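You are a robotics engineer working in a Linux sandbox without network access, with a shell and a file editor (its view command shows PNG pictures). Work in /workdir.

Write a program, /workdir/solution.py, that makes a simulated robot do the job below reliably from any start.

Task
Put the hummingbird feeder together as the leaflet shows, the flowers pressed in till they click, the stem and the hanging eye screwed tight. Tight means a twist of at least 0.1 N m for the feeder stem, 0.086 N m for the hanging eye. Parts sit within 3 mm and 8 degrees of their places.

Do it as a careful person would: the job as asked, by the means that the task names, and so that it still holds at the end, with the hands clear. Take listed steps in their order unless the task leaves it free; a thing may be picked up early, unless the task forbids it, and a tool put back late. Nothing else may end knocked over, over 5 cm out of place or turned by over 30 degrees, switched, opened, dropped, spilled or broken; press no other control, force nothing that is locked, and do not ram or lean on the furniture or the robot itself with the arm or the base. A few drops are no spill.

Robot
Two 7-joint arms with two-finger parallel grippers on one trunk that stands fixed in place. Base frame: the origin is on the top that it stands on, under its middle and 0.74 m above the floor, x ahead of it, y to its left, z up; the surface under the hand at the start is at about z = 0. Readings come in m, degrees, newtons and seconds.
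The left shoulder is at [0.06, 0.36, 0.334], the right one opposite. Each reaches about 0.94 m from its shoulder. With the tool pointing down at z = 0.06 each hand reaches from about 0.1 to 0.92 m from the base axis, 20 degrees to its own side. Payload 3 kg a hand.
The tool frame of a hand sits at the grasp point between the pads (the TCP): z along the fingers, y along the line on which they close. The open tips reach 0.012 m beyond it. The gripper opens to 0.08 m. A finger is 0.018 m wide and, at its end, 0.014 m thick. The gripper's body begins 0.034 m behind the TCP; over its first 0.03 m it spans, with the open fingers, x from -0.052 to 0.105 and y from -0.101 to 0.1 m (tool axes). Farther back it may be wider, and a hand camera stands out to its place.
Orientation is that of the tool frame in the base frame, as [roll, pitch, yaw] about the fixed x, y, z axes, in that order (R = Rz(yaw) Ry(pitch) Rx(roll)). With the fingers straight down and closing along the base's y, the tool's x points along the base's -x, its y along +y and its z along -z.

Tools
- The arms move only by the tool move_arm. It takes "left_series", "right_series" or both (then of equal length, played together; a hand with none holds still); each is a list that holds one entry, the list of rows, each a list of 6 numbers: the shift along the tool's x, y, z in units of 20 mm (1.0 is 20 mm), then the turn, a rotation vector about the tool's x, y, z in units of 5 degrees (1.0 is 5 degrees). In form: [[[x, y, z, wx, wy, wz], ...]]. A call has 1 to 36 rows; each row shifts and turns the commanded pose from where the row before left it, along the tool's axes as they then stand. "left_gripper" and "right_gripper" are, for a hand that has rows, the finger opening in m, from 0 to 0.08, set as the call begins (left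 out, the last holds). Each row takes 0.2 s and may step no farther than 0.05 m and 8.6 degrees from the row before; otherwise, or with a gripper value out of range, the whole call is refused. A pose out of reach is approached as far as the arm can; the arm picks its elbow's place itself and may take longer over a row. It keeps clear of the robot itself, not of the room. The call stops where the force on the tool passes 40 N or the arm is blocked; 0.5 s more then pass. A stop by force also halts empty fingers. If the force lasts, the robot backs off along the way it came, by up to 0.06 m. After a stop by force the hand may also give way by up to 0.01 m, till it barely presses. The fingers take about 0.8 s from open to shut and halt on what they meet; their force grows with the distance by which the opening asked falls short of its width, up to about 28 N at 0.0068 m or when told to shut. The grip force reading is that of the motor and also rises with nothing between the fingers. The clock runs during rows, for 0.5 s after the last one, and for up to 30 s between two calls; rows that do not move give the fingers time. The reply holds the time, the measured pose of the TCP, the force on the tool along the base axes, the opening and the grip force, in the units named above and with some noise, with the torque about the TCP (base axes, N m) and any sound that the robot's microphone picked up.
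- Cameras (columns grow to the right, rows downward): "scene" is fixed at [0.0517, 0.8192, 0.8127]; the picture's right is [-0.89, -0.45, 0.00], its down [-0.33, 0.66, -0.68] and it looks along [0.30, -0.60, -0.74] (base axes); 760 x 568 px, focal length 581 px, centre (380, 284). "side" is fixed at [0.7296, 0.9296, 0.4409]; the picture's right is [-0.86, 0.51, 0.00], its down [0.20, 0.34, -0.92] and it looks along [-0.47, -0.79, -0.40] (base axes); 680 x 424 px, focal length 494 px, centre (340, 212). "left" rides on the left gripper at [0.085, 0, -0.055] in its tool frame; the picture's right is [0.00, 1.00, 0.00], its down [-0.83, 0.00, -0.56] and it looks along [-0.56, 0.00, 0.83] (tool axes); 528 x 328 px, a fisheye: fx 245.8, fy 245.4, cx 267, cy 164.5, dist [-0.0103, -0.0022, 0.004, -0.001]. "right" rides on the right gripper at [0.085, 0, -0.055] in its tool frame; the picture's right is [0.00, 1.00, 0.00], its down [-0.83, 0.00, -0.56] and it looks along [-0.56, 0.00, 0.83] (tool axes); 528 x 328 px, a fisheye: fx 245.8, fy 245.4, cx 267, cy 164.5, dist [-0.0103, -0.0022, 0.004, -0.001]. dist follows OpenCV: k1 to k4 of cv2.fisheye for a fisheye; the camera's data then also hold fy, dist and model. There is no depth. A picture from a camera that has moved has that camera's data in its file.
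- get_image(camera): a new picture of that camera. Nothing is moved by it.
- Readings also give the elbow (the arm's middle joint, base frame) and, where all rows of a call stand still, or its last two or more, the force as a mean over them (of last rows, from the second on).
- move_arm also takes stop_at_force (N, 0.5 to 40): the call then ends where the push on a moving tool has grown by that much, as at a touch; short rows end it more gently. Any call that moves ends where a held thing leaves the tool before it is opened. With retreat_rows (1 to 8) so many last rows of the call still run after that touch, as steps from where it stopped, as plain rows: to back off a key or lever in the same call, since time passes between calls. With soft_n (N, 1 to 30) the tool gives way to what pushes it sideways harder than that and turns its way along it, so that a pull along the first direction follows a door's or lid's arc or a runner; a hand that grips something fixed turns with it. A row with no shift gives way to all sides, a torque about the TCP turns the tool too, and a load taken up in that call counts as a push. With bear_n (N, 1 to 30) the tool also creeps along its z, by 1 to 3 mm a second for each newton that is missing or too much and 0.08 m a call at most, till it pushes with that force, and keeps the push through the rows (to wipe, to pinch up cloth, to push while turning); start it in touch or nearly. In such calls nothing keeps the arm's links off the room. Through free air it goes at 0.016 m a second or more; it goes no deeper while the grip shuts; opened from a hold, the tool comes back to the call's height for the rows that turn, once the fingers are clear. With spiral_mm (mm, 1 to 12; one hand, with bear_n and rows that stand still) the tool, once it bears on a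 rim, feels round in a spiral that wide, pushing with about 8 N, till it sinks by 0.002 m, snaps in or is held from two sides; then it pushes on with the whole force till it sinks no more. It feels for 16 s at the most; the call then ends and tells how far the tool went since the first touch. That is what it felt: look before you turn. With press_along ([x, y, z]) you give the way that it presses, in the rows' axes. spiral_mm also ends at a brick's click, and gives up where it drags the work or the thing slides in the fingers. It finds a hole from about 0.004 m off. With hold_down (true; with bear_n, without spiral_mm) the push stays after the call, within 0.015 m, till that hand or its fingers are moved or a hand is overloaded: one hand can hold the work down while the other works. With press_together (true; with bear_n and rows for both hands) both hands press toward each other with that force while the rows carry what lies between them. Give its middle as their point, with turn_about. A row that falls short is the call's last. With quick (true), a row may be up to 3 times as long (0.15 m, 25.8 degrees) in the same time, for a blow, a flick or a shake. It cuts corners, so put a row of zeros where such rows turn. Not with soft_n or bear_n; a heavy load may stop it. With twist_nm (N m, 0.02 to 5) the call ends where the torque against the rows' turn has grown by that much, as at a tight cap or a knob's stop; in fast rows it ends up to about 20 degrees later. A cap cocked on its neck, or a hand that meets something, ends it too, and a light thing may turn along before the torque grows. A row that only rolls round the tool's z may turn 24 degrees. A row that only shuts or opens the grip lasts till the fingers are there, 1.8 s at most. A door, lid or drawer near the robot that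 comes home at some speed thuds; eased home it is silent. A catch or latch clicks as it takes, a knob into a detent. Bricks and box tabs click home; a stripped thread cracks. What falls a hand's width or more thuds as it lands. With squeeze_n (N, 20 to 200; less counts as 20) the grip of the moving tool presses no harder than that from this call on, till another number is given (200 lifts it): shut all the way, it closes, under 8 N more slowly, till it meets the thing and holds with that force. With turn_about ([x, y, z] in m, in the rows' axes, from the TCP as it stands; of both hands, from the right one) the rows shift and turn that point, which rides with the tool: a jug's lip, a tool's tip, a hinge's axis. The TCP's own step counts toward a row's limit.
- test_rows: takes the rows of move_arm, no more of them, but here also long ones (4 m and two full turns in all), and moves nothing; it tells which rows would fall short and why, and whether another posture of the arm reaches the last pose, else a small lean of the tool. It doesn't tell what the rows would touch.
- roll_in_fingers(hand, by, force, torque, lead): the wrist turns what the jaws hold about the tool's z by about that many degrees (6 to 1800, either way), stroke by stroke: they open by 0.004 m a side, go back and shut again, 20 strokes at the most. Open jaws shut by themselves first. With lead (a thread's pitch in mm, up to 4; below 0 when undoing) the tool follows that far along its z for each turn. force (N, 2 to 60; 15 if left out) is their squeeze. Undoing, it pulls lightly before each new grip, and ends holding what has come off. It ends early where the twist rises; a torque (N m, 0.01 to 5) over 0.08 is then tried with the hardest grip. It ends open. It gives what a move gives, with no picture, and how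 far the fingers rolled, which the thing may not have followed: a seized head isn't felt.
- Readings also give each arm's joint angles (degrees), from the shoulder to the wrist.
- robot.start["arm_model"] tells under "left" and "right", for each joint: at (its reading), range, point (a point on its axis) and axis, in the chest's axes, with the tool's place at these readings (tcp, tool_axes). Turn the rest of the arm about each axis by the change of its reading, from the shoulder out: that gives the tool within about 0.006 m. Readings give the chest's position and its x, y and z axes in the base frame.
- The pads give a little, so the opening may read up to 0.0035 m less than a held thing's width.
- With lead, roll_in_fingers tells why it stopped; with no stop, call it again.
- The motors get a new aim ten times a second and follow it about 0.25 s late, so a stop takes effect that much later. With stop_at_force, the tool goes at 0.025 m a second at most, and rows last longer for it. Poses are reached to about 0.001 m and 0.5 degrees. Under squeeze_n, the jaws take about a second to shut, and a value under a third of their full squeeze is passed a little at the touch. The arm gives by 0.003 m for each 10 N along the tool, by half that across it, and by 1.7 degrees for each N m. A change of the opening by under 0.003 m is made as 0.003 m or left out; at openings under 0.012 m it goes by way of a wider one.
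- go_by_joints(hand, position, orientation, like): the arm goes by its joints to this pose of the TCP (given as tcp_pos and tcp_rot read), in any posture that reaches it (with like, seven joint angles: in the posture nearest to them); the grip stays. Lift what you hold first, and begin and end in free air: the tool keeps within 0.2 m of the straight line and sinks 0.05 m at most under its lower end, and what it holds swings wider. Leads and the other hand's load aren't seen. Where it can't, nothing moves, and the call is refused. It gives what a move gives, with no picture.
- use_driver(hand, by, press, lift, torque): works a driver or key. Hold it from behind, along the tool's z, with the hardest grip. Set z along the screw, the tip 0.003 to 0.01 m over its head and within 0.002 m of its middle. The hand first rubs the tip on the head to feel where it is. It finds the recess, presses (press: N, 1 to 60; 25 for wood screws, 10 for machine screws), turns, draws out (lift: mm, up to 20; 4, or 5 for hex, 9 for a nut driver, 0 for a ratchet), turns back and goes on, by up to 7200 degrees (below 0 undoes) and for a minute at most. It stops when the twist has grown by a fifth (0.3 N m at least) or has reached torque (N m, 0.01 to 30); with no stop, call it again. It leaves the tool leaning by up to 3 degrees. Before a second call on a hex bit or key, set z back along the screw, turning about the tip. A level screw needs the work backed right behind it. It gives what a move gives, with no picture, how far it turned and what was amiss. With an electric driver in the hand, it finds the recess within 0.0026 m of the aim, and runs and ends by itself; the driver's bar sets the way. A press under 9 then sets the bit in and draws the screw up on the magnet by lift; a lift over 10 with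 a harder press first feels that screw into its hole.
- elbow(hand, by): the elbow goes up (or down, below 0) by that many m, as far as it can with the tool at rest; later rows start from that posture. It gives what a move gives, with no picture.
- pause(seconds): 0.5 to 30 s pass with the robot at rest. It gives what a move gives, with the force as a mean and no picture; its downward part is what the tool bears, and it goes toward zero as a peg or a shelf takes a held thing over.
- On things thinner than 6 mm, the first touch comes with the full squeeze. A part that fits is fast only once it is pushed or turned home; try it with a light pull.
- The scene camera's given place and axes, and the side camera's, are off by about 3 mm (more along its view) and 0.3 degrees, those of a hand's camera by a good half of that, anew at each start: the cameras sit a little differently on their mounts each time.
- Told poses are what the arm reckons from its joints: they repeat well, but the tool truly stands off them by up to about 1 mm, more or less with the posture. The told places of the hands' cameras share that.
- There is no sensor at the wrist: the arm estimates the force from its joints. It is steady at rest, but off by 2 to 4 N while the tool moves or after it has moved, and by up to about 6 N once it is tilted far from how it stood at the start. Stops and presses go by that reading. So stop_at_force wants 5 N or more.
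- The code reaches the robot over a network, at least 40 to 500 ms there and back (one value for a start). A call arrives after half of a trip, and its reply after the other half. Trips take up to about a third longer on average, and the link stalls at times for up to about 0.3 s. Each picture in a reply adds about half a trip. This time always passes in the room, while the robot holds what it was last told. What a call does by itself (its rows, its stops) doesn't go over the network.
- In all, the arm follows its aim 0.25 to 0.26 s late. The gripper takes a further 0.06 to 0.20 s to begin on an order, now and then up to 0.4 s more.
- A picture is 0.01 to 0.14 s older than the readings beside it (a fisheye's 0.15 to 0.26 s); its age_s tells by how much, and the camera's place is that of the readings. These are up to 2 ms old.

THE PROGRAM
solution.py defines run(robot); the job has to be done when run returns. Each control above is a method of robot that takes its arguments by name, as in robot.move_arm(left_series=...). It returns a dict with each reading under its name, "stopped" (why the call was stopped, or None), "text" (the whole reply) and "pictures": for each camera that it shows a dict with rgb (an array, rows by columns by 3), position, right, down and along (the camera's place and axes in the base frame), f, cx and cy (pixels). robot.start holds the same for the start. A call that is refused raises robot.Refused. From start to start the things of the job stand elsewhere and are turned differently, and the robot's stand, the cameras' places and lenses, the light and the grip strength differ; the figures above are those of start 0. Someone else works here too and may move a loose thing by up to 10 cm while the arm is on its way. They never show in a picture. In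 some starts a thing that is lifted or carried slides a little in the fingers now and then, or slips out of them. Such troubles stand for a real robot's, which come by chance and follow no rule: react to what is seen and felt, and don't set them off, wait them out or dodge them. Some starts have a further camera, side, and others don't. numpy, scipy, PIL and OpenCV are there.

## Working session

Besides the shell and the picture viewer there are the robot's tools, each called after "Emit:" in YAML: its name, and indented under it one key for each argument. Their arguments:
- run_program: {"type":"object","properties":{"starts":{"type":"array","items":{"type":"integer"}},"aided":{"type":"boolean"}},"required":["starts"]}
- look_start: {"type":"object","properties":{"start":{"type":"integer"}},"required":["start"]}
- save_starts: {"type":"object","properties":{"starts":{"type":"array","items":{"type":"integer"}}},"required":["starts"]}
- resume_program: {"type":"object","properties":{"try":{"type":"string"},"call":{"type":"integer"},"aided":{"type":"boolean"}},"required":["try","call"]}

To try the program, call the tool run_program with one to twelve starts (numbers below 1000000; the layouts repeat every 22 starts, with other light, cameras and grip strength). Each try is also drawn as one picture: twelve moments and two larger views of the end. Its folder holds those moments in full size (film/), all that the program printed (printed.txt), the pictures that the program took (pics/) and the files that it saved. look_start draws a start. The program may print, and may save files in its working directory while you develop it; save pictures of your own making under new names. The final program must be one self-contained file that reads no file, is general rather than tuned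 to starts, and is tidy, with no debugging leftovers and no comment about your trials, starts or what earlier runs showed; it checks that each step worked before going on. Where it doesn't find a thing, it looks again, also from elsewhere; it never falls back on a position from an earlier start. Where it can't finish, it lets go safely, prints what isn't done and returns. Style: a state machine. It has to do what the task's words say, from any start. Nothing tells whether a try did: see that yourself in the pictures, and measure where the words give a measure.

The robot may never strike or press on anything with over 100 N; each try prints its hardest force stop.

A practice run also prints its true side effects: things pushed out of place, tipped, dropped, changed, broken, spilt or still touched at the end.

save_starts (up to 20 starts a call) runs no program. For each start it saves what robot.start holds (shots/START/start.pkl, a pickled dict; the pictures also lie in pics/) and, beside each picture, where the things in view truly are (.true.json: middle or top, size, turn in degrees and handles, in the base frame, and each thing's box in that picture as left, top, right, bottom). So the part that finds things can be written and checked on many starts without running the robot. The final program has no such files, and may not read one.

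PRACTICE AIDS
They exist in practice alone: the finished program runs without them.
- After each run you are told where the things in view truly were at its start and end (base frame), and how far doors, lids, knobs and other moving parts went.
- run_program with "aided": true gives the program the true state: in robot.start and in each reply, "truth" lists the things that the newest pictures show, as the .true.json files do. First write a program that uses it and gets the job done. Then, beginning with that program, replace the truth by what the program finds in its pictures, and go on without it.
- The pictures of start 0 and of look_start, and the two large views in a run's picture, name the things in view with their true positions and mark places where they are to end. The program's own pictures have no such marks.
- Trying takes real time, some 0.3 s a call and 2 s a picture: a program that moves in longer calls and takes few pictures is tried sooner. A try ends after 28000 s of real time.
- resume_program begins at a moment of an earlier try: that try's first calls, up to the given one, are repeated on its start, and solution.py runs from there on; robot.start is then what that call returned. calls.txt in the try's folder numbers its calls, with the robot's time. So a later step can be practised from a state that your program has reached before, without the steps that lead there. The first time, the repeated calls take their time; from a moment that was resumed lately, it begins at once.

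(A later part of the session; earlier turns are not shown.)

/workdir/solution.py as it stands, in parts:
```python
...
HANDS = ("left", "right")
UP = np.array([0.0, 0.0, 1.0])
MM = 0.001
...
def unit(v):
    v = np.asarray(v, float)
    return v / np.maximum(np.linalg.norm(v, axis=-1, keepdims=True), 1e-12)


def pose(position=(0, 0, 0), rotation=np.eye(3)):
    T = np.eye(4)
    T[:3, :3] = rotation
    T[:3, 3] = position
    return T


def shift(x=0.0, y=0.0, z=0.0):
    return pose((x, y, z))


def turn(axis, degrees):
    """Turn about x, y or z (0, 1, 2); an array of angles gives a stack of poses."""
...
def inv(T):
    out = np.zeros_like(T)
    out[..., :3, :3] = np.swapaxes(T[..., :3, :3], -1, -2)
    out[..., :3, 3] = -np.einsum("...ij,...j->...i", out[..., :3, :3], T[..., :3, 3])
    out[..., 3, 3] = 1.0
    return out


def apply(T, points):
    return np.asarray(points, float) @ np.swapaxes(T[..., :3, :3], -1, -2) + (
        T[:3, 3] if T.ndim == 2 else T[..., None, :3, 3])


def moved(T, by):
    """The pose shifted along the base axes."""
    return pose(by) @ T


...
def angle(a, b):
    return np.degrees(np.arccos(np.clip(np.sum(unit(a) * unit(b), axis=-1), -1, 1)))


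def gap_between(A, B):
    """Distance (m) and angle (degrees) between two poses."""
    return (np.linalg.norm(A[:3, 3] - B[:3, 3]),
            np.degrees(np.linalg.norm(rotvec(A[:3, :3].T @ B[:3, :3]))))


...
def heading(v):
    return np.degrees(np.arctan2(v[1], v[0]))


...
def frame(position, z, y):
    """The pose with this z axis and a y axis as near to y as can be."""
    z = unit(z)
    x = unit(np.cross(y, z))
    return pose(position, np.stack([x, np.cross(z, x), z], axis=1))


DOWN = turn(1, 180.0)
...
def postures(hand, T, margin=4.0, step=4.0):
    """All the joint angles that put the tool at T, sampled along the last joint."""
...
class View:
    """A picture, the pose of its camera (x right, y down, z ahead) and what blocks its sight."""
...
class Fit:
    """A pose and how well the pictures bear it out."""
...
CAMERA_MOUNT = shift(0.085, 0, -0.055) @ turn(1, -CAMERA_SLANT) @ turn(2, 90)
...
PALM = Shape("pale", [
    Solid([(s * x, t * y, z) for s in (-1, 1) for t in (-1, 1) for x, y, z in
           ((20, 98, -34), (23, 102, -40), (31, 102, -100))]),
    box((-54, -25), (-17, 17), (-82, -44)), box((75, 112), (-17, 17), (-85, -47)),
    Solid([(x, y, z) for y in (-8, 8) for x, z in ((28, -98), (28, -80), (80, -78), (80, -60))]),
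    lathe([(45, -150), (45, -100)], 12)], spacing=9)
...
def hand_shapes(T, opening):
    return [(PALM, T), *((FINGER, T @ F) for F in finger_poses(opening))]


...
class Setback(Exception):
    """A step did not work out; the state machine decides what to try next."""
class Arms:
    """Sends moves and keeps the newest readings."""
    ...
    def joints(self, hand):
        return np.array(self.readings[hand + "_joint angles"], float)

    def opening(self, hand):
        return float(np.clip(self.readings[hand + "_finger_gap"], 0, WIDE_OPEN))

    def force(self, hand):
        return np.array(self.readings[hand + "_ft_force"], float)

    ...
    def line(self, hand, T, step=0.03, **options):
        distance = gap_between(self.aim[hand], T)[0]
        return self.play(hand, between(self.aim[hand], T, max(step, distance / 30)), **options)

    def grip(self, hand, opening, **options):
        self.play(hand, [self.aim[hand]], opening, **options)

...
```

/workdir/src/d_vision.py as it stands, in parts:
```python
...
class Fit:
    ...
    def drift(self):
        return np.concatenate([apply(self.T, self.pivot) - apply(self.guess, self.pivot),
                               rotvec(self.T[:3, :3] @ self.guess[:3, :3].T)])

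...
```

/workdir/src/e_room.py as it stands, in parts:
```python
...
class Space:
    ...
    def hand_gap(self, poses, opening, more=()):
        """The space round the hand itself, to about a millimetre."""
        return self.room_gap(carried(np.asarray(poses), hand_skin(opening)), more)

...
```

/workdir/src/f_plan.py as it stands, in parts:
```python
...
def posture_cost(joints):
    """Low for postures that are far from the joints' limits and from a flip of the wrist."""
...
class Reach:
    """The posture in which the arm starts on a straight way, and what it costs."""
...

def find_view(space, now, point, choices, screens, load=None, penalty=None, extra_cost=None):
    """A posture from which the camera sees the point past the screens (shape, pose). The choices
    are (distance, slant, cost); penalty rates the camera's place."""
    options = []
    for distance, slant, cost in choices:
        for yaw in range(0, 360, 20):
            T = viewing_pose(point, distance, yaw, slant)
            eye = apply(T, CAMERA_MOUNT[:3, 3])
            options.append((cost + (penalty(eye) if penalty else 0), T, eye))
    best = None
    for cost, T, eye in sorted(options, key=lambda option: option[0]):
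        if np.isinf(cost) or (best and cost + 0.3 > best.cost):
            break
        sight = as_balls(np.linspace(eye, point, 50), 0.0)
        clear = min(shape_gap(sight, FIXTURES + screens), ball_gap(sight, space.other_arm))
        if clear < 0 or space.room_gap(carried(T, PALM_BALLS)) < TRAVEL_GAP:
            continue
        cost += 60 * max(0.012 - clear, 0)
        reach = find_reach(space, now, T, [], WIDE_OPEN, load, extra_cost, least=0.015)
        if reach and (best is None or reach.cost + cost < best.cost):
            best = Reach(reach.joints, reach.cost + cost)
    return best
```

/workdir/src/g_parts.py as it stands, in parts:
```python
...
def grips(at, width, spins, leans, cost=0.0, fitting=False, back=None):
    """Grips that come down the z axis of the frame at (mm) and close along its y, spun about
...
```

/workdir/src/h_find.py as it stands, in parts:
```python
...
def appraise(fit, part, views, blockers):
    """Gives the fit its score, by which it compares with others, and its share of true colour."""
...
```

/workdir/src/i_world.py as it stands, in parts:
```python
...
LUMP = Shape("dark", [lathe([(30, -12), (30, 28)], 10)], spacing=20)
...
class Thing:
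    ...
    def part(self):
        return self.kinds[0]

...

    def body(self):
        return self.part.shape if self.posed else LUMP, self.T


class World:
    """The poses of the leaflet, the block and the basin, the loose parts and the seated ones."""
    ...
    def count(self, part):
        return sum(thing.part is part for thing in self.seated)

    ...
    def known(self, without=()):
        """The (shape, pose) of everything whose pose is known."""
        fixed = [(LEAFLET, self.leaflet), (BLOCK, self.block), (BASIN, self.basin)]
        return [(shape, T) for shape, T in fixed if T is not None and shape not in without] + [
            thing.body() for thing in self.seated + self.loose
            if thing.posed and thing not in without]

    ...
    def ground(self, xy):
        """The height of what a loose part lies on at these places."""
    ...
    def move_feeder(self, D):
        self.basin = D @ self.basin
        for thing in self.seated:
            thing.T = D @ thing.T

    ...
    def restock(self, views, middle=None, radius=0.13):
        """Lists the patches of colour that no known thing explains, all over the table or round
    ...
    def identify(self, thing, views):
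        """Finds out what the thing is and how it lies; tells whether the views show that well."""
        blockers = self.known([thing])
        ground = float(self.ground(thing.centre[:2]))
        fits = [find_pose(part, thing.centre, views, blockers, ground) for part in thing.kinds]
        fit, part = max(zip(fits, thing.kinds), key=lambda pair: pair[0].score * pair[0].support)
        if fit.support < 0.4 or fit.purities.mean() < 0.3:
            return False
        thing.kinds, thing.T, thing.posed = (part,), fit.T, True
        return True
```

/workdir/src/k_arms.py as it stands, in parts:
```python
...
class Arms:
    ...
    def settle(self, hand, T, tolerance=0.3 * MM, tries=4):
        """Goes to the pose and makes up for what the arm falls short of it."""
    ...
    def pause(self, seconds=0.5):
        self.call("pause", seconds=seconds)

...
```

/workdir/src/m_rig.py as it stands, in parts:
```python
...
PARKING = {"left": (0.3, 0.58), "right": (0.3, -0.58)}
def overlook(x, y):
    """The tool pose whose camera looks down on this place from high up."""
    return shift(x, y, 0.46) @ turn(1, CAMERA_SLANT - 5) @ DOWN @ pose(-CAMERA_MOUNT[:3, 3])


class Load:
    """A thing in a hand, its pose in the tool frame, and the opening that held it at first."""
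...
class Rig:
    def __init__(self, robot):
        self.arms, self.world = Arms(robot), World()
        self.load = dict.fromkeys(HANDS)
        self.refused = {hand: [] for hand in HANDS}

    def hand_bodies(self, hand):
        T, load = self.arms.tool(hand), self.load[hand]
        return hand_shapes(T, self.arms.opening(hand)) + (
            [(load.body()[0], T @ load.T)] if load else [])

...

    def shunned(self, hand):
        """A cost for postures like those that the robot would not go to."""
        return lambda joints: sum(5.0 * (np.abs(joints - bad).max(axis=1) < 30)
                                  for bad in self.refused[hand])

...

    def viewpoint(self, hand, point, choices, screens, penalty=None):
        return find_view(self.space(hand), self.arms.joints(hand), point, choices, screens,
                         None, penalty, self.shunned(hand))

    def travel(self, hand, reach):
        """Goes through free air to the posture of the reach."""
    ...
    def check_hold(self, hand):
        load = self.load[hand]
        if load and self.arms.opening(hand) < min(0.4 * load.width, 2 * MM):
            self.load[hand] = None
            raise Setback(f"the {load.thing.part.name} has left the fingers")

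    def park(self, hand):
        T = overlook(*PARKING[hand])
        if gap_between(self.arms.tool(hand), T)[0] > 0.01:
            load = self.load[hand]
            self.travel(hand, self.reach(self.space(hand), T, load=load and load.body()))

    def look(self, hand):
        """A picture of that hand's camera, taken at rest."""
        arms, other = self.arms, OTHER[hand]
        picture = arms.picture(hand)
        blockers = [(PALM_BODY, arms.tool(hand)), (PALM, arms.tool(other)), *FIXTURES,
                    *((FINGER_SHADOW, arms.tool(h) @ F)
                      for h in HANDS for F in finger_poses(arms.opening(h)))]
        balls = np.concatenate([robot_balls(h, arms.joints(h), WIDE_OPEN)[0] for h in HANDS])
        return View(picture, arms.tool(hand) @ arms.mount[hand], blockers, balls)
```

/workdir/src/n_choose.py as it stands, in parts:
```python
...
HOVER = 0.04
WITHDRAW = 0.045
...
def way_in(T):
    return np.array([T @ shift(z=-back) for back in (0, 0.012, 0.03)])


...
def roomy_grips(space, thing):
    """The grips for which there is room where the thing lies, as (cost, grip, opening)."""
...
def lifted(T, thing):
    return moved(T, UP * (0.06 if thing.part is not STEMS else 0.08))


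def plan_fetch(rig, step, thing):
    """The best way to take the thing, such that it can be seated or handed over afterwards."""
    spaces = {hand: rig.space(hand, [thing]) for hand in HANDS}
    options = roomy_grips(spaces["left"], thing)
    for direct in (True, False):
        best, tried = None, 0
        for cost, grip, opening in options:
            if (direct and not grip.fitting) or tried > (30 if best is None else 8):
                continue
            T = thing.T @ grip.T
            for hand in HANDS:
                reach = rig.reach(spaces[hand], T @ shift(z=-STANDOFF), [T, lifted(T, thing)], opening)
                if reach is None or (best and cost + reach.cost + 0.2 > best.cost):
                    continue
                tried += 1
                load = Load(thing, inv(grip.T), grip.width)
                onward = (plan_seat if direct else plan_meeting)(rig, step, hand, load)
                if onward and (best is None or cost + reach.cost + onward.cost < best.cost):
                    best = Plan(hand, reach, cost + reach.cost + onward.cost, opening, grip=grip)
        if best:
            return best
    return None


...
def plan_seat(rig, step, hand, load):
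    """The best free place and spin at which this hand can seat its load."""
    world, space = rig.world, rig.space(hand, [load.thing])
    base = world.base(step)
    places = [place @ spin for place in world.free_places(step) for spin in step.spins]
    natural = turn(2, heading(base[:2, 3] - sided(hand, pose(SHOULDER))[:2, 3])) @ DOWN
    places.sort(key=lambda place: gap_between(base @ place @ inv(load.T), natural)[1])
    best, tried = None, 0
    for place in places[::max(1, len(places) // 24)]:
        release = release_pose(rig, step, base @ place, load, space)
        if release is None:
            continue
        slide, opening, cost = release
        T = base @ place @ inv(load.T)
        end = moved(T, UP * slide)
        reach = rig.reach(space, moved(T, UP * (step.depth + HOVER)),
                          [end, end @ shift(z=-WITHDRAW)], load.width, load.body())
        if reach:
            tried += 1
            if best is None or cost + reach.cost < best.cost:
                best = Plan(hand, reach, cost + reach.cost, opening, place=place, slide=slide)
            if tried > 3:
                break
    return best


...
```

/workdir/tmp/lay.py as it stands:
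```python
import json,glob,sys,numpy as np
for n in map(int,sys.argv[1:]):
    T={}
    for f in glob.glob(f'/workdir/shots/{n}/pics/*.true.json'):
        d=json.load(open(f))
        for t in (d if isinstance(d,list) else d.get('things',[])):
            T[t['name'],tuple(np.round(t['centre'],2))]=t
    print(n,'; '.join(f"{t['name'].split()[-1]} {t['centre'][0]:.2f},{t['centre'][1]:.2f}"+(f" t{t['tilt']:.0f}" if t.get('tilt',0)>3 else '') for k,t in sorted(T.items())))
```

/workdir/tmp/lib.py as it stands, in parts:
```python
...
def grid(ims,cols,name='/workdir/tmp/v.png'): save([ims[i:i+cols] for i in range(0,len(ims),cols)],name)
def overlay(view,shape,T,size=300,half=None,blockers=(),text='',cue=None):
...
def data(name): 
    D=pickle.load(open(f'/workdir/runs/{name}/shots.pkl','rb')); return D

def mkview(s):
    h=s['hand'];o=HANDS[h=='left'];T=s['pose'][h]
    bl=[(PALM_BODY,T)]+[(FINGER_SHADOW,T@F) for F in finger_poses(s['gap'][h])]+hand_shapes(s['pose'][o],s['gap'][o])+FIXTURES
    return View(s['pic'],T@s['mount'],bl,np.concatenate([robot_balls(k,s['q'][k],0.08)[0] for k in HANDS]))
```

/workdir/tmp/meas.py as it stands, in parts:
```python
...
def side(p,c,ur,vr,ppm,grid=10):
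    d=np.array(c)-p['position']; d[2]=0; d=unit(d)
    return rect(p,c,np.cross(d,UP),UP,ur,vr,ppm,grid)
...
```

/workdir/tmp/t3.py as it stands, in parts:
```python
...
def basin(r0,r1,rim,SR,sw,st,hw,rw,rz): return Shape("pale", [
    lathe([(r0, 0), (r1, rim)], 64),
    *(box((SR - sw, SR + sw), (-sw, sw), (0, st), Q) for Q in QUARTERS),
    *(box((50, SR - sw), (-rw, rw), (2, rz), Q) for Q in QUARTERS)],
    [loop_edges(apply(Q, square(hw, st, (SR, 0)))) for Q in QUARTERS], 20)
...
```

```bash
cd /workdir; python - <<'EOF'
p='src/m_rig.py'; s=open(p).read()
s=s.replace('''        self.refused = {hand: [] for hand in HANDS}
''','''        self.refused = {hand: [] for hand in HANDS}
        self.parking = {}
        for hand in HANDS:
            options = postures(hand, overlook(*PARKING[hand]))
            self.parking[hand] = Reach(options[np.argmin(posture_cost(options))], 0.0)
''')
s=s.replace('''    def shunned(self, hand):''','''    def own_space(self, hand, without=()):
        """The room for this arm once the other one is parked."""
        return self.space(hand, without, self.parking[OTHER[hand]].joints)

    def shunned(self, hand):''')
s=s.replace('''    def viewpoint(self, hand, point, choices, screens, penalty=None):
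        return find_view(self.space(hand), self.arms.joints(hand), point, choices, screens,
                         None, penalty, self.shunned(hand))
''','''    def viewpoint(self, space, point, choices, screens, penalty=None):
        return find_view(space, self.arms.joints(space.hand), point, choices, screens, penalty,
                         self.shunned(space.hand))
''')
a=s.index("    def park(self"); b=s.index("    def look(self")
s=s[:a]+'''    def park(self, hand):
        if gap_between(self.arms.tool(hand), overlook(*PARKING[hand]))[0] > 0.01:
            self.travel(hand, self.parking[hand])

'''+s[b:]
open(p,'w').write(s)
p='src/f_plan.py'; s=open(p).read()
s=s.replace("screens, load=None, penalty=None, extra_cost=None)","screens, penalty=None, extra_cost=None)").replace("WIDE_OPEN, load, extra_cost, least=0.015)","WIDE_OPEN, None, extra_cost, least=0.015)")
open(p,'w').write(s)
p='src/n_choose.py'; s=open(p).read()
s=s.replace("{hand: rig.space(hand, [thing]) for","{hand: rig.own_space(hand, [thing]) for").replace("[T, lifted(T, thing)], opening)","[T, lifted(T, thing)])").replace("rig.space(hand, [load.thing])","rig.own_space(hand, [load.thing])")
open(p,'w').write(s)
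p='src/i_world.py'; s=open(p).read()
s=s.replace('''        thing.kinds, thing.T, thing.posed = (part,), fit.T, True
        return True
''','''        thing.kinds, thing.T, thing.posed = (part,), self.rested(part, fit.T), True
        return True

    def rested(self, part, T):
        """The pose, made level and set on the ground if it is nearly so."""
        about = pose(part.shape.middle)
        if part is BEADS and T[2, 2] < 0:
            T = T @ about @ FLIP @ inv(about)
        if angle(T[:3, 2], UP * np.sign(T[2, 2])) < 5 and part not in (PERCHES, STEMS):
            T = frame(apply(T, part.shape.middle), UP * np.sign(T[2, 2]), T[:3, 1]) @ inv(about)
        corners = apply(T, part.shape.corners)
        lowest = corners[np.argmin(corners[:, 2])]
        drop = lowest[2] - self.ground(lowest[:2])
        return moved(T, -UP * drop) if abs(drop) < 3 * MM else T
''')
open(p,'w').write(s)
EOF
cat > src/p_job.py <<'EOF'


# --------------------------------------------------------------------------------------------
# The job
# --------------------------------------------------------------------------------------------

OVERLOOKS = {"right": [(0.3, -0.58), (0.42, -0.36), (0.28, -0.12)],
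             "left": [(0.3, 0.58), (0.42, 0.36), (0.42, 0.0), (0.28, 0.12)]}
TOP_VIEWS = [(0.2, 5, 0), (0.24, 5, 0.3), (0.22, 20, 0.4), (0.22, 35, 0.8), (0.3, 25, 1.2)]
SIDE_VIEWS = [(0.15, 34, 0), (0.17, 20, 0.3), (0.17, 50, 0.3), (0.22, 34, 0.6), (0.26, 20, 1.0)]
LOW_VIEWS = [(0.19, 68, 0), (0.22, 68, 0.2), (0.26, 70, 0.5), (0.22, 55, 0.6), (0.26, 55, 0.9),
             (0.31, 65, 1.2)]
IN_HAND = (2, 1, 2, 4, 6, 4)
ON_TABLE = (3, 3, 1, 0.2, 0.2, 2)


class State(Enum):
    SURVEY = auto()
    CHOOSE = auto()
    INSPECT = auto()
    FETCH = auto()
    HAND_OVER = auto()
    ALIGN = auto()
    INSERT = auto()
    SCREW = auto()
    RELEASE = auto()
    CHECK = auto()
    RECOVER = auto()
    FINISH = auto()
    DONE = auto()


class Job:
    """The state machine. Each state is a method that returns the next state."""

    def __init__(self, robot):
        self.rig = Rig(robot)
        self.arms, self.world = self.rig.arms, self.rig.world
        self.state = State.SURVEY
        self.thing = self.hand = self.seating = None
        self.views, self.troubles, self.setbacks = [], [], []

    def run(self):
        while self.state is not State.DONE:
            try:
                self.state = getattr(self, self.state.name.lower())()
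            except Setback as setback:
                self.setbacks.append(str(setback))
                self.state = State.RECOVER

    @property
    def steps_left(self):
        return [step for step in STEPS if self.world.count(step.part) < len(step.places)]

    @property
    def step(self):
        return self.steps_left[0]

    @property
    def load(self):
        return self.rig.load[self.hand]

    def survey(self):
        """Looks over the whole table with both hand cameras."""
        rig, views = self.rig, []
        for hand in HANDS:
            if self.world.ends is None:
                T = self.arms.tool(hand)
                self.arms.line(hand, moved(T, UP * (0.4 - T[2, 3])))
        for hand in HANDS:
            rig.park(OTHER[hand])
            for place in OVERLOOKS[hand]:
                rig.travel(hand, rig.reach(rig.space(hand), overlook(*place)))
                views.append(rig.look(hand))
        self.world.survey(views, [step.part for step in self.steps_left])
        return State.CHOOSE

    def choose(self):
        """Picks the loose thing that is most likely to serve for the next step."""
        if not self.steps_left:
            return State.FINISH
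        options = [thing for thing in self.world.loose if self.step.part in thing.kinds]
        if not options:
            raise Setback(f"no {self.step.part.name} is to be seen")
        self.thing = min(options, key=lambda thing: (
            sum(np.linalg.norm(thing.centre - place) < 0.03 for place in self.troubles)
            + np.linalg.norm(thing.centre - self.world.basin[:3, 3])))
        return State.INSPECT

    def inspect(self):
        """Finds out from two sides how the thing and its neighbours lie."""
        rig, world, thing = self.rig, self.world, self.thing
        farther = 0.0 if world.is_small(thing) else 0.06
        self.views = []
        for choices in (TOP_VIEWS, SIDE_VIEWS):
            centre = thing.centre

            def too_alike(eye):
                return sum(0.05 * max(35 - angle(eye - centre, view.eye - centre), 0)
                           for view in self.views)

            for hand in sorted(HANDS, key=lambda hand: (hand == "left") != (centre[1] > 0)):
                reach = rig.viewpoint(rig.own_space(hand), centre,
                                      [(d + farther, *more) for d, *more in choices],
                                      world.known([thing]), too_alike)
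                if reach:
                    break
            rig.park(OTHER[hand])
            rig.travel(hand, reach)
            self.views.append(rig.look(hand))
            if len(self.views) == 1:
                world.restock(self.views, centre)
                if thing not in world.loose:
                    return State.CHOOSE
        near = [other for other in world.loose if other is not thing and world.is_small(other)
                and np.linalg.norm((other.centre - thing.centre)[:2]) < 0.1 + farther]
        found = world.identify(thing, self.views)
        for other in near:
            world.identify(other, self.views)
        if not found:
            raise Setback(f"the {thing.part.name} cannot be made out")
        return State.FETCH if thing.part is self.step.part else State.CHOOSE

    def fetch(self):
        """Takes the thing, after a last look from just above it."""
        rig, arms, world, thing = self.rig, self.arms, self.world, self.thing
        plan = plan_fetch(rig, self.step, thing)
        if plan is None:
            raise Setback(f"there is no room to take the {thing.part.name}")
        hand = self.hand = plan.hand
        rig.park(OTHER[hand])
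        rig.travel(hand, plan.reach)
        views, blockers = [rig.look(hand)] + self.views, world.known([thing])
        fit = refine([Fit(thing.part.shape, thing.T, (3, 3, 0.7, 2, 2, 4))], views, blockers, slack=1)
        if appraise(fit, thing.part, views[:1], blockers).purities[0] < 0.3:
            return State.INSPECT
        T = fit.T @ plan.grip.T
        arms.line(hand, T @ shift(z=-0.03), opening=plan.opening)
        if not arms.line(hand, T, stop_at_force=10):
            raise Setback(f"the fingers met something at the {thing.part.name}")
        arms.settle(hand, T, 0.5 * MM, 2)
        arms.grip(hand, 0.0)
        if not -4 * MM < arms.opening(hand) - plan.grip.width < 3 * MM:
            raise Setback(f"the fingers missed the {thing.part.name}")
        world.loose.remove(thing)
        rig.load[hand] = Load(thing, inv(arms.tool(hand)) @ fit.T, arms.opening(hand))
        arms.line(hand, lifted(T, thing))
        rig.check_hold(hand)
        return State.ALIGN

    def seat_pose(self, height):
        """The tool pose that holds the part so far above its seat."""
        seat = self.world.base(self.step) @ self.seating.place
        if self.step.spins is ANY_SPIN:
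            seat = seat @ turn(2, heading((inv(seat) @ self.arms.tool(self.hand) @ self.load.T)[:, 0]))
        return moved(seat @ inv(self.load.T), UP * height)

    def align(self):
        """Brings the part over its place; both cameras tell how it stands to that place."""
        rig, arms, world, step, hand = self.rig, self.arms, self.world, self.step, self.hand
        self.seating = plan_seat(rig, step, hand, self.load)
        if self.seating is None:
            return State.HAND_OVER
        rig.park(OTHER[hand])
        rig.travel(hand, self.seating.reach)
        entry = moved(world.base(step) @ self.seating.place, UP * (step.depth + 3 * MM))[:3, 3]
        self.watch(entry)
        for height in (HOVER, 0.008):
            arms.line(hand, self.seat_pose(step.depth + height))
            rig.check_hold(hand)
            self.measure()
        arms.settle(hand, self.seat_pose(step.depth + 2 * MM))
        return State.INSERT

    def watch(self, entry):
        """Puts the other hand's camera where it sees the point from the side."""
        rig, hand = self.rig, self.hand
        space = rig.space(OTHER[hand])
        way = [self.seat_pose(z) for z in np.linspace(self.seating.slide, self.step.depth + HOVER, 4)]
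        holder = [body for T in way for body in hand_shapes(T, self.seating.opening)]
        space.other_hand += holder + [(PALM, way[0] @ shift(z=-WITHDRAW))]
        low = self.seat_pose(self.step.depth)
        own = unit((apply(low, CAMERA_MOUNT[:3, 3]) - entry) * (1, 1, 0))
        reach = rig.viewpoint(
            space, entry, LOW_VIEWS, self.world.known() + hand_shapes(low, self.load.width),
            lambda eye: 1.5 * (own @ unit((eye - entry) * (1, 1, 0))) ** 2)
        self.watching = reach is not None
        if reach:
            rig.travel(OTHER[hand], reach)

    def measure(self):
        """Corrects the pose of the part in the hand and that of the feeder by new pictures."""
        rig, world, step, hand = self.rig, self.world, self.step, self.hand
        views = [rig.look(hand)] + ([rig.look(OTHER[hand])] if self.watching else [])
        tool, base = self.arms.tool(hand), world.base(step)
        held = Fit(step.part.shape, tool @ self.load.T, IN_HAND, tool[:3, :3])
        under = Fit(step.base, base, ON_TABLE)
        refine([held, under], views, [body for body in world.known() if body[0] is not step.base],
               slack=1.5)
        if held.support < 0.35 or under.support < 0.3:
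            raise Setback(f"the {step.part.name} and its place cannot be made out")
        self.load.T = inv(tool) @ held.T
        world.move_feeder(under.T @ inv(base))

    def insert(self):
        return State.DONE

    def recover(self):
        return State.DONE


def run(robot):
    Job(robot).run()
EOF
cat > tmp/z_dev.py <<'EOF'


# ---- dev harness
import pickle, time, io, base64, zlib, traceback, os
np.set_printoptions(precision=2, suppress=True, linewidth=200)
NAMED = {k: v for k, v in list(globals().items()) if isinstance(v, (Shape, Part))}
for _p in (PERCHES, FLOWERS, COVERS, STEMS, GUARDS, BEADS, MOATS, EYES):
    NAMED.update({f"{_p.name}#{i}": g for i, g in enumerate(_p.grips)})
NAMED.update({f"step{i}": s for i, s in enumerate(STEPS)}); NAMED.update({f"state{s.name}": s for s in State})
CLASSES = {k: v for k, v in list(globals().items()) if isinstance(v, type) and v.__module__ == Job.__module__}
NAMED.update(CLASSES)
IDS = {id(v): k for k, v in NAMED.items()}
class _P(pickle.Pickler):
    def persistent_id(self, o):
        if DEV.get("robot") is not None and o is DEV["robot"]: return "robot"
        if id(o) in IDS: return IDS[id(o)]
        if isinstance(o, View): return ("view", dict(o.__dict__, rgb=o.rgb.astype(np.uint8), cues={}))
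        if isinstance(o, dict) and "pictures" in o and o["pictures"]: return ("dict", {k: v for k, v in o.items() if k != "pictures"})
class _U(pickle.Unpickler):
    def persistent_load(self, k):
        if k == "robot": return DEV.get("robot")
        if isinstance(k, tuple):
            if k[0] == "dict": return k[1]
            v = View.__new__(View); v.__dict__.update(k[1]); v.rgb = v.rgb.astype(np.float32); return v
        return NAMED[k]
def dumps(o): f = io.BytesIO(); _P(f).dump(o); return f.getvalue()
def loads(b): return _U(io.BytesIO(b)).load()
DEV = dict(n=0, t=0, job=None)
def log(*a):
    if DEV.get("robot") is None: return print(*a)
    with open("log.txt", "a") as f: print(f"[{DEV['n']} {DEV['t']:.0f}s]", *a, file=f)
def keep(tag, o):
    if DEV.get("robot") is None: return
    with open("events.pkl", "ab") as f: pickle.dump((DEV["n"], tag, dumps(o)), f)
_call = Arms.call
def _logged(self, control, **kw):
    r = _call(self, control, **kw); DEV["n"] += 1; DEV["t"] = r.get("t", DEV["t"])
    if r.get("truth"): DEV["truth"] = r["truth"]
    if control != "get_image":
        h = kw.get("hand") or next((x for x in HANDS if x + "_series" in kw), None)
        opts = {k: (round(v, 4) if isinstance(v, float) else v) for k, v in kw.items() if k not in ("hand", "position", "orientation", "like") and "series" not in k}
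        extra = {k: v for k, v in r.items() if k not in ("t", "text", "pictures", "truth", "stopped") and not any(k.endswith(e) for e in ("tcp_pos", "tcp_rot", "ft_force", "wrist_torque", "finger_gap", "gripper_force", "joint angles", "elbow", "mean force")) and not k.startswith("chest")}
        with open("moves.txt", "a") as f:
            print(DEV["n"], control, h or "", opts, *((np.array(r[h + "_tcp_pos"]) * 1000, "F", np.array(r[h + "_ft_force"]), "M", np.array(r[h + "_wrist_torque"]), "gap %.1f" % (r[h + "_finger_gap"] * 1000), r[h + "_gripper_force"]) if h else ()), r["stopped"] or "", extra or "", file=f)
        with open("texts.txt", "a") as f: print(DEV["n"], r.get("text"), file=f)
    return r
Arms.call = _logged
_refine = refine
def refine(fits, views, blockers=(), *a, **k):
    r = _refine(fits, views, blockers, *a, **k)
    job = DEV["job"]
    if job and job.state.name in ("ALIGN", "CHECK", "FETCH", "HAND_OVER", "INSERT", "SCREW", "RELEASE") and fits[0].stiffness[0, 0] != 1 / (8 * MM):
        log("  fit", *(f"| {IDS.get(id(f.shape))} d{f.drift()[:3] * 1000} r{np.degrees(f.drift()[3:])} sup{f.supports} n{f.counts}" for f in fits))
        keep("fit", (fits, views, blockers))
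    return r
def _wrap(name):
    inner = getattr(Job, name)
    def method(self):
        keep("state " + name, self); c = time.process_time()
        try:
            nxt = inner(self)
        except Setback as e:
            log(name.upper(), "SETBACK", e); raise
        log(name.upper(), "->", nxt.name, (self.thing.part.name, self.thing.centre.round(3), "tilt %.0f" % angle(self.thing.T[:3, 2], UP)) if name == "inspect" else (self.hand if name == "fetch" else ""), "cpu %.0f" % (time.process_time() - c))
        return nxt
    setattr(Job, name, method)
def instrument():
    for s in State:
        if hasattr(Job, s.name.lower()): _wrap(s.name.lower())
SNAP = None
def run(robot):
    DEV["robot"] = robot; instrument()
    if SNAP:
        DEV["n"] = SNAP[0]; job = loads(zlib.decompress(base64.b64decode(SNAP[1]))); job.arms.readings.update(robot.start)
    else:
        job = Job(robot)
    DEV["job"] = job
    try:
        job.run()
    except Exception:
        log(traceback.format_exc()); print(traceback.format_exc()[-400:])
    keep("state end", job)
    print("seated", len(job.world.seated), "t %.0f" % DEV["t"], "cpu %.0f" % time.process_time(), job.setbacks)
EOF
cat > tmp/build.sh <<'EOF'
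#!/bin/bash
# usage: build.sh [extra files] -> solution.py ; SNAP="try call" embeds the state saved at that call
cd /workdir; cat src/[a-y]_*.py "$@" > solution.py
if [ -n "$SNAP" ]; then python - $SNAP >> solution.py <<'PY'
import sys,pickle,zlib,base64
f=open(f'/workdir/runs/{sys.argv[1]}/events.pkl','rb'); got=None
try:
    while True:
        n,tag,b=pickle.load(f)
        if n==int(sys.argv[2]) and tag.startswith('state') and (len(sys.argv)<4 or sys.argv[3] in tag) and got is None: got=(tag,b)
except EOFError: pass
print('SNAP =',(int(sys.argv[2]),base64.b64encode(zlib.compress(got[1])).decode())); print(got[0],file=sys.stderr)
PY
fi
python -m py_compile solution.py && wc -l solution.py
EOF
cat > tmp/x1.py <<'EOF'
def insert(self):
    a,h,st=self.arms,self.hand,self.step
    goal=self.seat_pose(0)
    a.line(h,moved(goal,-UP*0.005),stop_at_force=10)
    log('rel goal',(a.tool(h)[:3,3]-goal[:3,3])*1000,a.force(h))
    a.pause(); log('paused',(a.tool(h)[:3,3]-goal[:3,3])*1000,a.force(h))
    a.grip(h,self.seating.opening); th=self.load.thing; th.T=self.world.base(st)@self.seating.place; self.rig.load[h]=None
    a.line(h,a.aim[h]@shift(z=-WITHDRAW)); a.line(h,moved(a.aim[h],UP*0.02),opening=0.08)
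    views=[self.rig.look(h),self.rig.look(OTHER[h])]
    fs=[Fit(th.part.shape,th.T,(3,3,3,5,5,5)),Fit(st.base,self.world.base(st),ON_TABLE)]
    refine(fs,views,[b for b in self.world.known() if b[0] is not st.base],slack=1.5)
    log('seat error',gap_between(fs[0].T,fs[1].T@self.seating.place))
    self.world.seated.append(th)
    return State.CHOOSE if len(self.world.seated)<5 else State.DONE
Job.insert=insert
EOF
tmp/build.sh tmp/z_dev.py tmp/x1.py
```

```text
2152 solution.py
```

Emit:
run_program:
  starts: [4]
  aided: true

```text
start 4: the program ran to its end; ended at 34 s after 24 calls; force stops 0; side effects: none; picture: runs/009_start4/film.png
truly, at the start (base frame, m): feeder basin middle [0.34, 0.201, 0.032], turned -91.0 degrees; feeder cover middle [0.114, 0.521, 0.011], turned -167.0 degrees; perch middle [0.515, -0.002, 0.009], turned 67.0 degrees; perch middle [0.376, -0.284, 0.009], turned 108.0 degrees; perch middle [0.542, -0.219, 0.009], turned -48.0 degrees; perch middle [0.192, -0.082, 0.009], turned 88.0 degrees; rain guard middle [0.404, 0.436, 0.024], turned -15.0 degrees; bead middle [0.177, 0.648, 0.009], turned -60.0 degrees; ant moat middle [0.351, 0.674, 0.015], turned 59.0 degrees; feeding flower middle [0.195, -0.19, 0.012], turned -155.0 degrees; feeding flower middle [0.296, 0.054, 0.012], turned -153.0 degrees; feeding flower middle [0.413, 0.057, 0.012], turned -141.0 degrees; feeding flower middle [0.483, -0.111, 0.012], turned -125.0 degrees; feeder stem middle [0.408, -0.068, 0.081], turned -90.0 degrees; hanging eye middle [0.484, 0.57, 0.012], turned -27.0 degrees; leaflet middle [0.675, 0.182, 0.133], turned -92.0 degrees
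truly, at the end (base frame, m): feeder basin middle [0.34, 0.201, 0.032], turned -91.0 degrees; feeder cover middle [0.114, 0.521, 0.011], turned -167.0 degrees; perch middle [0.515, -0.002, 0.009], turned 67.0 degrees; perch middle [0.376, -0.284, 0.009], turned 108.0 degrees; perch middle [0.542, -0.219, 0.009], turned -48.0 degrees; perch middle [0.192, -0.082, 0.009], turned 88.0 degrees; rain guard middle [0.404, 0.436, 0.024], turned -15.0 degrees; bead middle [0.177, 0.648, 0.009], turned -60.0 degrees; ant moat middle [0.351, 0.674, 0.015], turned 59.0 degrees; feeding flower middle [0.195, -0.19, 0.012], turned -155.0 degrees; feeding flower middle [0.296, 0.054, 0.012], turned -153.0 degrees; feeding flower middle [0.413, 0.057, 0.012], turned -141.0 degrees; feeding flower middle [0.483, -0.111, 0.012], turned -125.0 degrees; feeder stem middle [0.408, -0.068, 0.081], turned -90.0 degrees; hanging eye middle [0.484, 0.57, 0.012], turned -27.0 degrees; drying block middle [0.335, -0.105, 0.013], turned -90.0 degrees
ion.py", line 1887, in run
    self.state = getattr(self, self.state.name.lower())()
                 ~~~~~~~~~~~~~~~~~~~~~~~~~~~~~~~~~~~~~~^^
  File "solution.py", line 2115, in method
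    nxt = inner(self)
  File "solution.py", line 1934, in inspect
    farther = 0.0 if world.is_small(thing) else 0.06
                     ^^^^^^^^^^^^^^
AttributeError: 'World' object has no attribute 'is_small'

seated 0 t 34 cpu 9 []
```

```bash
cd /workdir; python -m pyflakes --version; python -m pylint --version 2>&1 | tail -1; python - <<'EOF'
p='src/i_world.py'; s=open(p).read()
s=s.replace('''    def body(self):
        return self.part.shape if self.posed else LUMP, self.T
''','''    @property
    def small(self):
        return self.part not in (COVERS, GUARDS, STEMS)

    def body(self):
        return self.part.shape if self.posed else LUMP, self.T
''')
open(p,'w').write(s)
p='src/p_job.py'; s=open(p).read()
s=s.replace("world.is_small(thing)","thing.small").replace("world.is_small(other)","other.small")
open(p,'w').write(s)
EOF
cat > tmp/lib.py.new <<'EOF'
exec(open('/workdir/tmp/z_dev.py').read())
def events(name):
    f=open(f'/workdir/runs/{name}/events.pkl','rb'); E=[]
    try:
        while True: E.append(pickle.load(f))
    except EOFError: return E
def state(name,n,tag='state'):
    return loads(next(b for k,t,b in events(name) if k==n and tag in t and t.startswith('state')))
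def showfits(name,calls,size=220,cols=6):
    ims=[]
    for k,t,b in events(name):
        if t=='fit' and k in calls:
            fits,views,bl=loads(b)
            for f in fits:
                for v in views[:2]: ims.append(overlay(v,f.shape,f.T,size,blockers=list(bl)+[(o.shape,o.T) for o in fits if o is not f],text=str(k)))
    grid(ims,cols)
EOF
cat tmp/lib.py.new >> tmp/lib.py; rm tmp/lib.py.new
cat > tmp/t15.py <<'EOF'
exec(open('tmp/lib.py').read())
# offline smoke test of the planners on recorded data
j=state('009_start4',24,'inspect'); print(len(j.world.loose))
D=data('008_start3'); V=[mkview(s) for s in D['shots'] if s['tag']=='survey']
w=j.world; w.basin=None; w.survey(V,(COVERS,GUARDS,STEMS)); by={}
for s in D['shots']:
    if isinstance(s['tag'],tuple) and s['tag'][0] not in('basin','apple'): by.setdefault((s['tag'][0],tuple(s['tag'][1])),[]).append(s)
for (k,c),ss in by.items():
    vs=[mkview(s) for s in ss]; c=np.array(c); w.restock(vs[:1],c); th=min(w.loose,key=lambda th:np.linalg.norm((th.centre-c)[:2])); w.identify(th,vs)
print(len(w.loose))
for th in w.loose:
    if th.part in(PERCHES,COVERS) and th.posed:
        t=time.time(); st=STEPS[th.part is COVERS]; p=plan_fetch(j.rig,st,th); print(th.part.name,th.centre,round(angle(th.T[:3,2],UP)),p and (p.hand,round(p.cost,2),p.opening,p.reach.joints.round()),'%.1f'%(time.time()-t))
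EOF
python tmp/t15.py
```

```text
python3.13: No module named pylint
14
17
feeder cover [0.31 0.38 0.01] 0 ('right', np.float64(1.85), 0.05, array([ 51.,  69.,  40.,  54., -40.,  68.,  63.])) 2.2
perch [0.5  0.11 0.01] 36 ('right', np.float64(1.17), 0.0282, array([36., 53.,  7., 71., 10., 79., 31.])) 1.0
perch [ 0.12 -0.16  0.01] 35 ('left', np.float64(2.66), 0.0282, array([  81.,   20.,    3.,  130.,   -2.,   33., -181.])) 0.8
perch [ 0.32 -0.4   0.01] 36 ('right', np.float64(2.8), 0.0282, array([-23.,  -4.,  -1., 167.,  37.,  40.,  23.])) 1.0
perch [ 0.41 -0.35  0.01] 157 None 0.6
python3.13: No module named pyflakes
```

```bash
cd /workdir; tmp/build.sh tmp/z_dev.py tmp/x1.py
```

```text
2156 solution.py
```

Emit:
run_program:
  starts: [4]
  aided: true

```text
start 4: the program ran to its end; ended at 62 s after 36 calls; force stops 0; side effects: none; picture: runs/010_start4/film.png
truly, at the start (base frame, m): feeder basin middle [0.34, 0.201, 0.032], turned -91.0 degrees; feeder cover middle [0.114, 0.521, 0.011], turned -167.0 degrees; perch middle [0.515, -0.002, 0.009], turned 67.0 degrees; perch middle [0.376, -0.284, 0.009], turned 108.0 degrees; perch middle [0.542, -0.219, 0.009], turned -48.0 degrees; perch middle [0.192, -0.082, 0.009], turned 88.0 degrees; rain guard middle [0.404, 0.436, 0.024], turned -15.0 degrees; bead middle [0.177, 0.648, 0.009], turned -60.0 degrees; ant moat middle [0.351, 0.674, 0.015], turned 59.0 degrees; feeding flower middle [0.195, -0.19, 0.012], turned -155.0 degrees; feeding flower middle [0.296, 0.054, 0.012], turned -153.0 degrees; feeding flower middle [0.413, 0.057, 0.012], turned -141.0 degrees; feeding flower middle [0.483, -0.111, 0.012], turned -125.0 degrees; feeder stem middle [0.408, -0.068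, 0.081], turned -90.0 degrees; hanging eye middle [0.484, 0.57, 0.012], turned -27.0 degrees; leaflet middle [0.675, 0.182, 0.133], turned -92.0 degrees
truly, at the end (base frame, m): feeder basin middle [0.34, 0.201, 0.032], turned -91.0 degrees; feeder cover middle [0.114, 0.521, 0.011], turned -167.0 degrees; perch middle [0.515, -0.002, 0.009], turned 67.0 degrees; perch middle [0.376, -0.284, 0.009], turned 108.0 degrees; perch middle [0.542, -0.219, 0.009], turned -48.0 degrees; perch middle [0.192, -0.082, 0.009], turned 88.0 degrees; rain guard middle [0.404, 0.436, 0.024], turned -15.0 degrees; bead middle [0.177, 0.648, 0.009], turned -60.0 degrees; ant moat middle [0.351, 0.674, 0.015], turned 59.0 degrees; feeding flower middle [0.195, -0.19, 0.012], turned -155.0 degrees; feeding flower middle [0.296, 0.054, 0.012], turned -153.0 degrees; feeding flower middle [0.413, 0.057, 0.012], turned -141.0 degrees; feeding flower middle [0.483, -0.111, 0.012], turned -125.0 degrees; feeder stem middle [0.408, -0.068, 0.081], turned -90.0 degrees; hanging eye middle [0.484, 0.57, 0.012], turned -27.0 degrees; drying block middle [0.335, -0.105, 0.013], turned -90.0 degrees
seated 0 t 62 cpu 11 ['there is no room to take the perch']
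```

```bash
cd /workdir; cat runs/010_start4/log.txt; cat > tmp/t16.py <<'EOF'
exec(open('tmp/lib.py').read())
j=state('010_start4',36,'fetch'); th=j.thing; w=j.world
print(th.centre,angle(th.T[:3,2],UP),w.leaflet[:3,3])
sp=j.rig.own_space('left',[th]); o=roomy_grips(sp,th); print(len(o),[(round(c,2),g.fitting,round(g.width*1000)) for c,g,_ in o[:10]])
for g in th.part.grips[:26]:
    T=th.T@g.T; print(round(angle(T[:3,2],-UP)),(sp.hand_gap(way_in(T),0.0182)*1000).round(1),end='; ')
grid([v.rgb.astype(np.uint8) for v in j.views],2)
EOF
python tmp/t16.py
```

```text
[25 36s] SURVEY -> CHOOSE  cpu 8
[25 36s] CHOOSE -> INSPECT  cpu 0
[36 62s] INSPECT -> FETCH ('perch', array([ 0.52, -0.  ,  0.01]), 'tilt 36') cpu 1
[36 62s] FETCH SETBACK there is no room to take the perch
[36 62s] RECOVER -> DONE  cpu 0
[ 0.51 -0.    0.01] 35.534939660757615 [0.58 0.18 0.  ]
0 []
12 [-1.7  2.3 10.3]; 4 [-6.3 -3.2  6.1]; 4 [-11.9  -7.3   1.2]; 12 [-16.6 -11.8  -4.2]; 20 [-20.7 -16.5 -10. ]; 28 [-24.6 -21.4 -16.1]; 36 [-27.8 -26.3 -22.4]; 44 [-31.9 -30.7 -28.2]; 52 [-37.  -36.3 -35.3]; 60 [-45.3 -45.6 -46. ]; 68 [-47.1 -50.4 -53.9]; 76 [-46.4 -49.3 -53.8]; 84 [-46.1 -48.4 -53.1]; 84 [-81.3 -79.9 -77.9]; 76 [-71.5 -68.5 -64. ]; 68 [-60.1 -55.6 -53.9]; 60 [-47.4 -45.6 -46. ]; 52 [-37.  -36.3 -35.3]; 44 [-31.4 -30.7 -28.2]; 36 [-28.3 -26.3 -22.4]; 28 [-24.1 -21.4 -16.1]; 20 [-20.7 -16.5 -10. ]; 12 [-16.6 -11.8  -4.2]; 4 [-11.7  -7.3   1.2]; 4 [-6.4 -3.2  6.1]; 12 [-1.7  2.3 10.3]; 
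```

View /workdir/tmp/v.png

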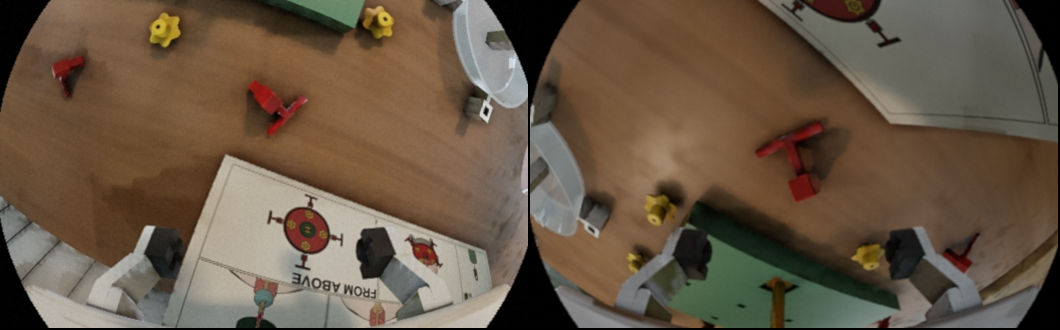

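```bash
cd /workdir; python tmp/lay.py 0 22 4 26 | cut -c1-200; cat > tmp/t17.py <<'EOF'
exec(open('tmp/lib.py').read())
for n in (0,3,6,12):
    D=data(f'008_start{n}'); V=[mkview(s) for s in D['shots'] if s['tag']=='survey']
    w=World(); w.survey(V,(COVERS,GUARDS,STEMS)); by={}
    st=[t for t in D['truth'] if 'stem' in t['name']][0]; print('block rel stem',(inv(pose([*st['centre'][:2],0])@turn(2,st['yaw']))@w.block)[:2].round(3).tolist())
    for s in D['shots']:
        if isinstance(s['tag'],tuple) and s['tag'][0] in('perch','flower','eye'): by.setdefault((s['tag'][0],tuple(s['tag'][1])),[]).append(s)
    for (k,c),ss in by.items():
        vs=[mkview(s) for s in ss]; c=np.array(c); th=min(w.loose,key=lambda th:np.linalg.norm((th.centre-c)[:2])); w.identify(th,vs)
        t=[t for t in D['truth'] if np.allclose(t['centre'],c)][0]
        if t['tilt']>4: R=(turn(2,-t['yaw'])@th.T)[:3,:3]; print(' ',k,t['tilt'],'x',R[:,0].round(2),'z',R[:,2].round(2),end=';')
    print()
EOF
python tmp/t17.py
```

```text
0 moat 0.29,0.54; bead 0.46,0.54; basin 0.21,0.12; cover 0.22,0.37; stem 0.41,-0.17; flower 0.17,-0.32; flower 0.18,-0.18 t180; flower 0.42,-0.01; flower 0.45,0.06; eye 0.57,0.46 t91; leaflet 0.63,0.0
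22 moat 0.29,0.54; bead 0.46,0.54; basin 0.21,0.12; cover 0.22,0.37; stem 0.41,-0.17; flower 0.17,-0.32; flower 0.18,-0.18 t180; flower 0.42,-0.01; flower 0.45,0.06; eye 0.57,0.46 t91; leaflet 0.63,0.
4 moat 0.35,0.67; bead 0.18,0.65; basin 0.34,0.20; cover 0.11,0.52; stem 0.41,-0.07; flower 0.20,-0.19; flower 0.30,0.05; flower 0.41,0.06; flower 0.48,-0.11; eye 0.48,0.57 t91; leaflet 0.68,0.18; per
26 moat 0.35,0.67; bead 0.18,0.65; basin 0.34,0.20; cover 0.11,0.52; stem 0.41,-0.07; flower 0.20,-0.19; flower 0.30,0.05; flower 0.41,0.06; flower 0.48,-0.11; eye 0.48,0.57 t91; leaflet 0.68,0.18; pe
block rel stem [[0.002, -1.0, 0.0, 0.037], [1.0, 0.002, -0.001, -0.073]]
  eye 91 x [ 1.    0.02 -0.  ] z [ 0.02 -1.    0.01];  perch 36 x [ 0.81 -0.   -0.58] z [ 0.58 -0.    0.81];  perch 90 x [0.91 0.01 0.42] z [ 0.01 -1.   -0.  ];  flower 180 x [ 0.01 -1.    0.  ] z [ 0.  0. -1.];  perch 36 x [ 0.81 -0.01 -0.59] z [0.59 0.   0.81];
block rel stem [[-0.001, 1.0, -0.001, 0.038], [-1.0, -0.001, 0.0, -0.073]]
  perch 36 x [ 0.81 -0.   -0.59] z [ 0.59 -0.    0.81];  eye 91 x [-1.   -0.01  0.07] z [ 0.02 -1.    0.05];  perch 36 x [ 0.81 -0.01 -0.58] z [ 0.58 -0.    0.81];  perch 157 x [ 0.92 -0.01 -0.39] z [-0.39  0.   -0.92];  perch 36 x [ 0.82  0.   -0.58] z [0.58 0.   0.82];  flower 49 x [ 0.66  0.5  -0.56] z [ 0.74 -0.26  0.62];
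block rel stem [[0.001, 1.0, 0.001, 0.037], [-1.0, 0.001, -0.001, -0.073]]
  perch 36 x [ 0.82 -0.01 -0.58] z [ 0.58 -0.    0.82];  eye 91 x [ 1.   -0.    0.03] z [-0.   -1.   -0.04];  perch 10 x [ 0.99 -0.02  0.16] z [-0.16 -0.06  0.98];  perch 36 x [ 0.81  0.   -0.58] z [ 0.58 -0.    0.81];  flower 123 x [ 0.91 -0.34  0.24] z [ 0.42  0.77 -0.48];
block rel stem [[-0.002, -1.0, -0.0, 0.038], [1.0, -0.002, -0.0, -0.073]]
  eye 91 x [-1.    0.01 -0.01] z [-0.01 -1.   -0.05];  perch 36 x [ 0.82 -0.02 -0.57] z [ 0.57 -0.    0.82];  flower 52 x [-0.51  0.35  0.79] z [ 0.42 -0.7   0.58];  perch 90 x [0.91 0.01 0.41] z [ 0.   -1.    0.01];  perch 36 x [ 0.82  0.   -0.57] z [0.57 0.01 0.82];  perch 36 x [ 0.77  0.64 -0.07] z [ 0.61 -0.7   0.37];
```

```bash
cd /workdir; cat > tmp/x2.py <<'EOF'
def choose(self):
    a,rig=self.arms,self.rig
    for h,p,tilt in (('right',(0.35,-0.45),0),('right',(0.35,-0.45),30),('left',(0.19,0.03),0)):
        rig.park(OTHER[h])
        T=pose((*p,0.02))@turn(1,tilt)@DOWN
        rig.travel(h,rig.reach(rig.space(h),moved(T,UP*0.08),[T]))
        for op in (0.0,0.03):
            a.line(h,T,opening=op); e0=(a.tool(h)[:3,3]-T[:3,3])*1000; a.settle(h,T); log('settle',e0,(a.tool(h)[:3,3]-T[:3,3])*1000)
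            a.pause(); f0=a.force(h)
            for z in np.arange(0.016,0.004,-0.001):
                a.line(h,moved(T,UP*(z-0.02))); a.pause(); f=a.force(h)-f0
                log(h,tilt,op,'aim %.1f z %.1f'%(z*1000,a.tool(h)[2,3]*1000),f) if abs(f[2])>1.0 else 0
                if abs(f[2])>9: break
        a.line(h,moved(T,UP*0.08),opening=0.08)
    rig.park('left')
    P=np.array([0.33,0,0.33])
    for name,zl,zr,yl,yr in (('facing',(0,-1,0),(0,1,0),(1,0,0),(1,0,0)),('ell',(0,-1,-1),(0,1,-1),(-1,0,0),(1,0,0))):
        Ts={}
        for h,z,y in (('left',zl,yl),('right',zr,yr)):
            opts=[frame(P,z,s*np.array(y))@shift(z=-0.018) for s in (1,-1)]
            rs=[(rig.reach(rig.space(h),T@shift(z=-0.09),[T@shift(z=-0.03)]),T) for T in opts]
            r,T=min((x for x in rs if x[0]),key=lambda x:x[0].cost); rig.travel(h,r); Ts[h]=T
        for h in HANDS:
            a.line(h,Ts[h]@shift(z=-0.03),opening=0.012); a.line(h,Ts[h],stop_at_force=10); log(name,h,(a.tool(h)[:3,3]-Ts[h][:3,3])*1000,a.reply['stopped'],a.joints(h))
        keep('views',[rig.look(h) for h in HANDS])
        for k in range(12):
            a.line('right',Ts['right']@shift(z=0.002*(k+1))); a.pause(); log('  closer',2*(k+1),(inv(Ts['right'])@a.tool('right'))[:3,3]*1000,a.force('right'))
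            if np.linalg.norm(a.force('right'))>8 or (inv(Ts['right'])@a.tool('right'))[2,3]<0.002*k-0.002: break
        for h in HANDS: a.line(h,Ts[h]@shift(z=-0.09),opening=0.08)
        for h in HANDS: rig.park(h)
    return State.DONE
Job.choose=choose
EOF
SNAP="010_start4 25 choose" tmp/build.sh tmp/z_dev.py tmp/x2.py; sed -n 24,26p runs/010_start4/calls.txt
```

```text
2174 solution.py
24 35.7 s pause
25 36.0 s get_image
26 46.3 s go_by_jointsstate choose
```

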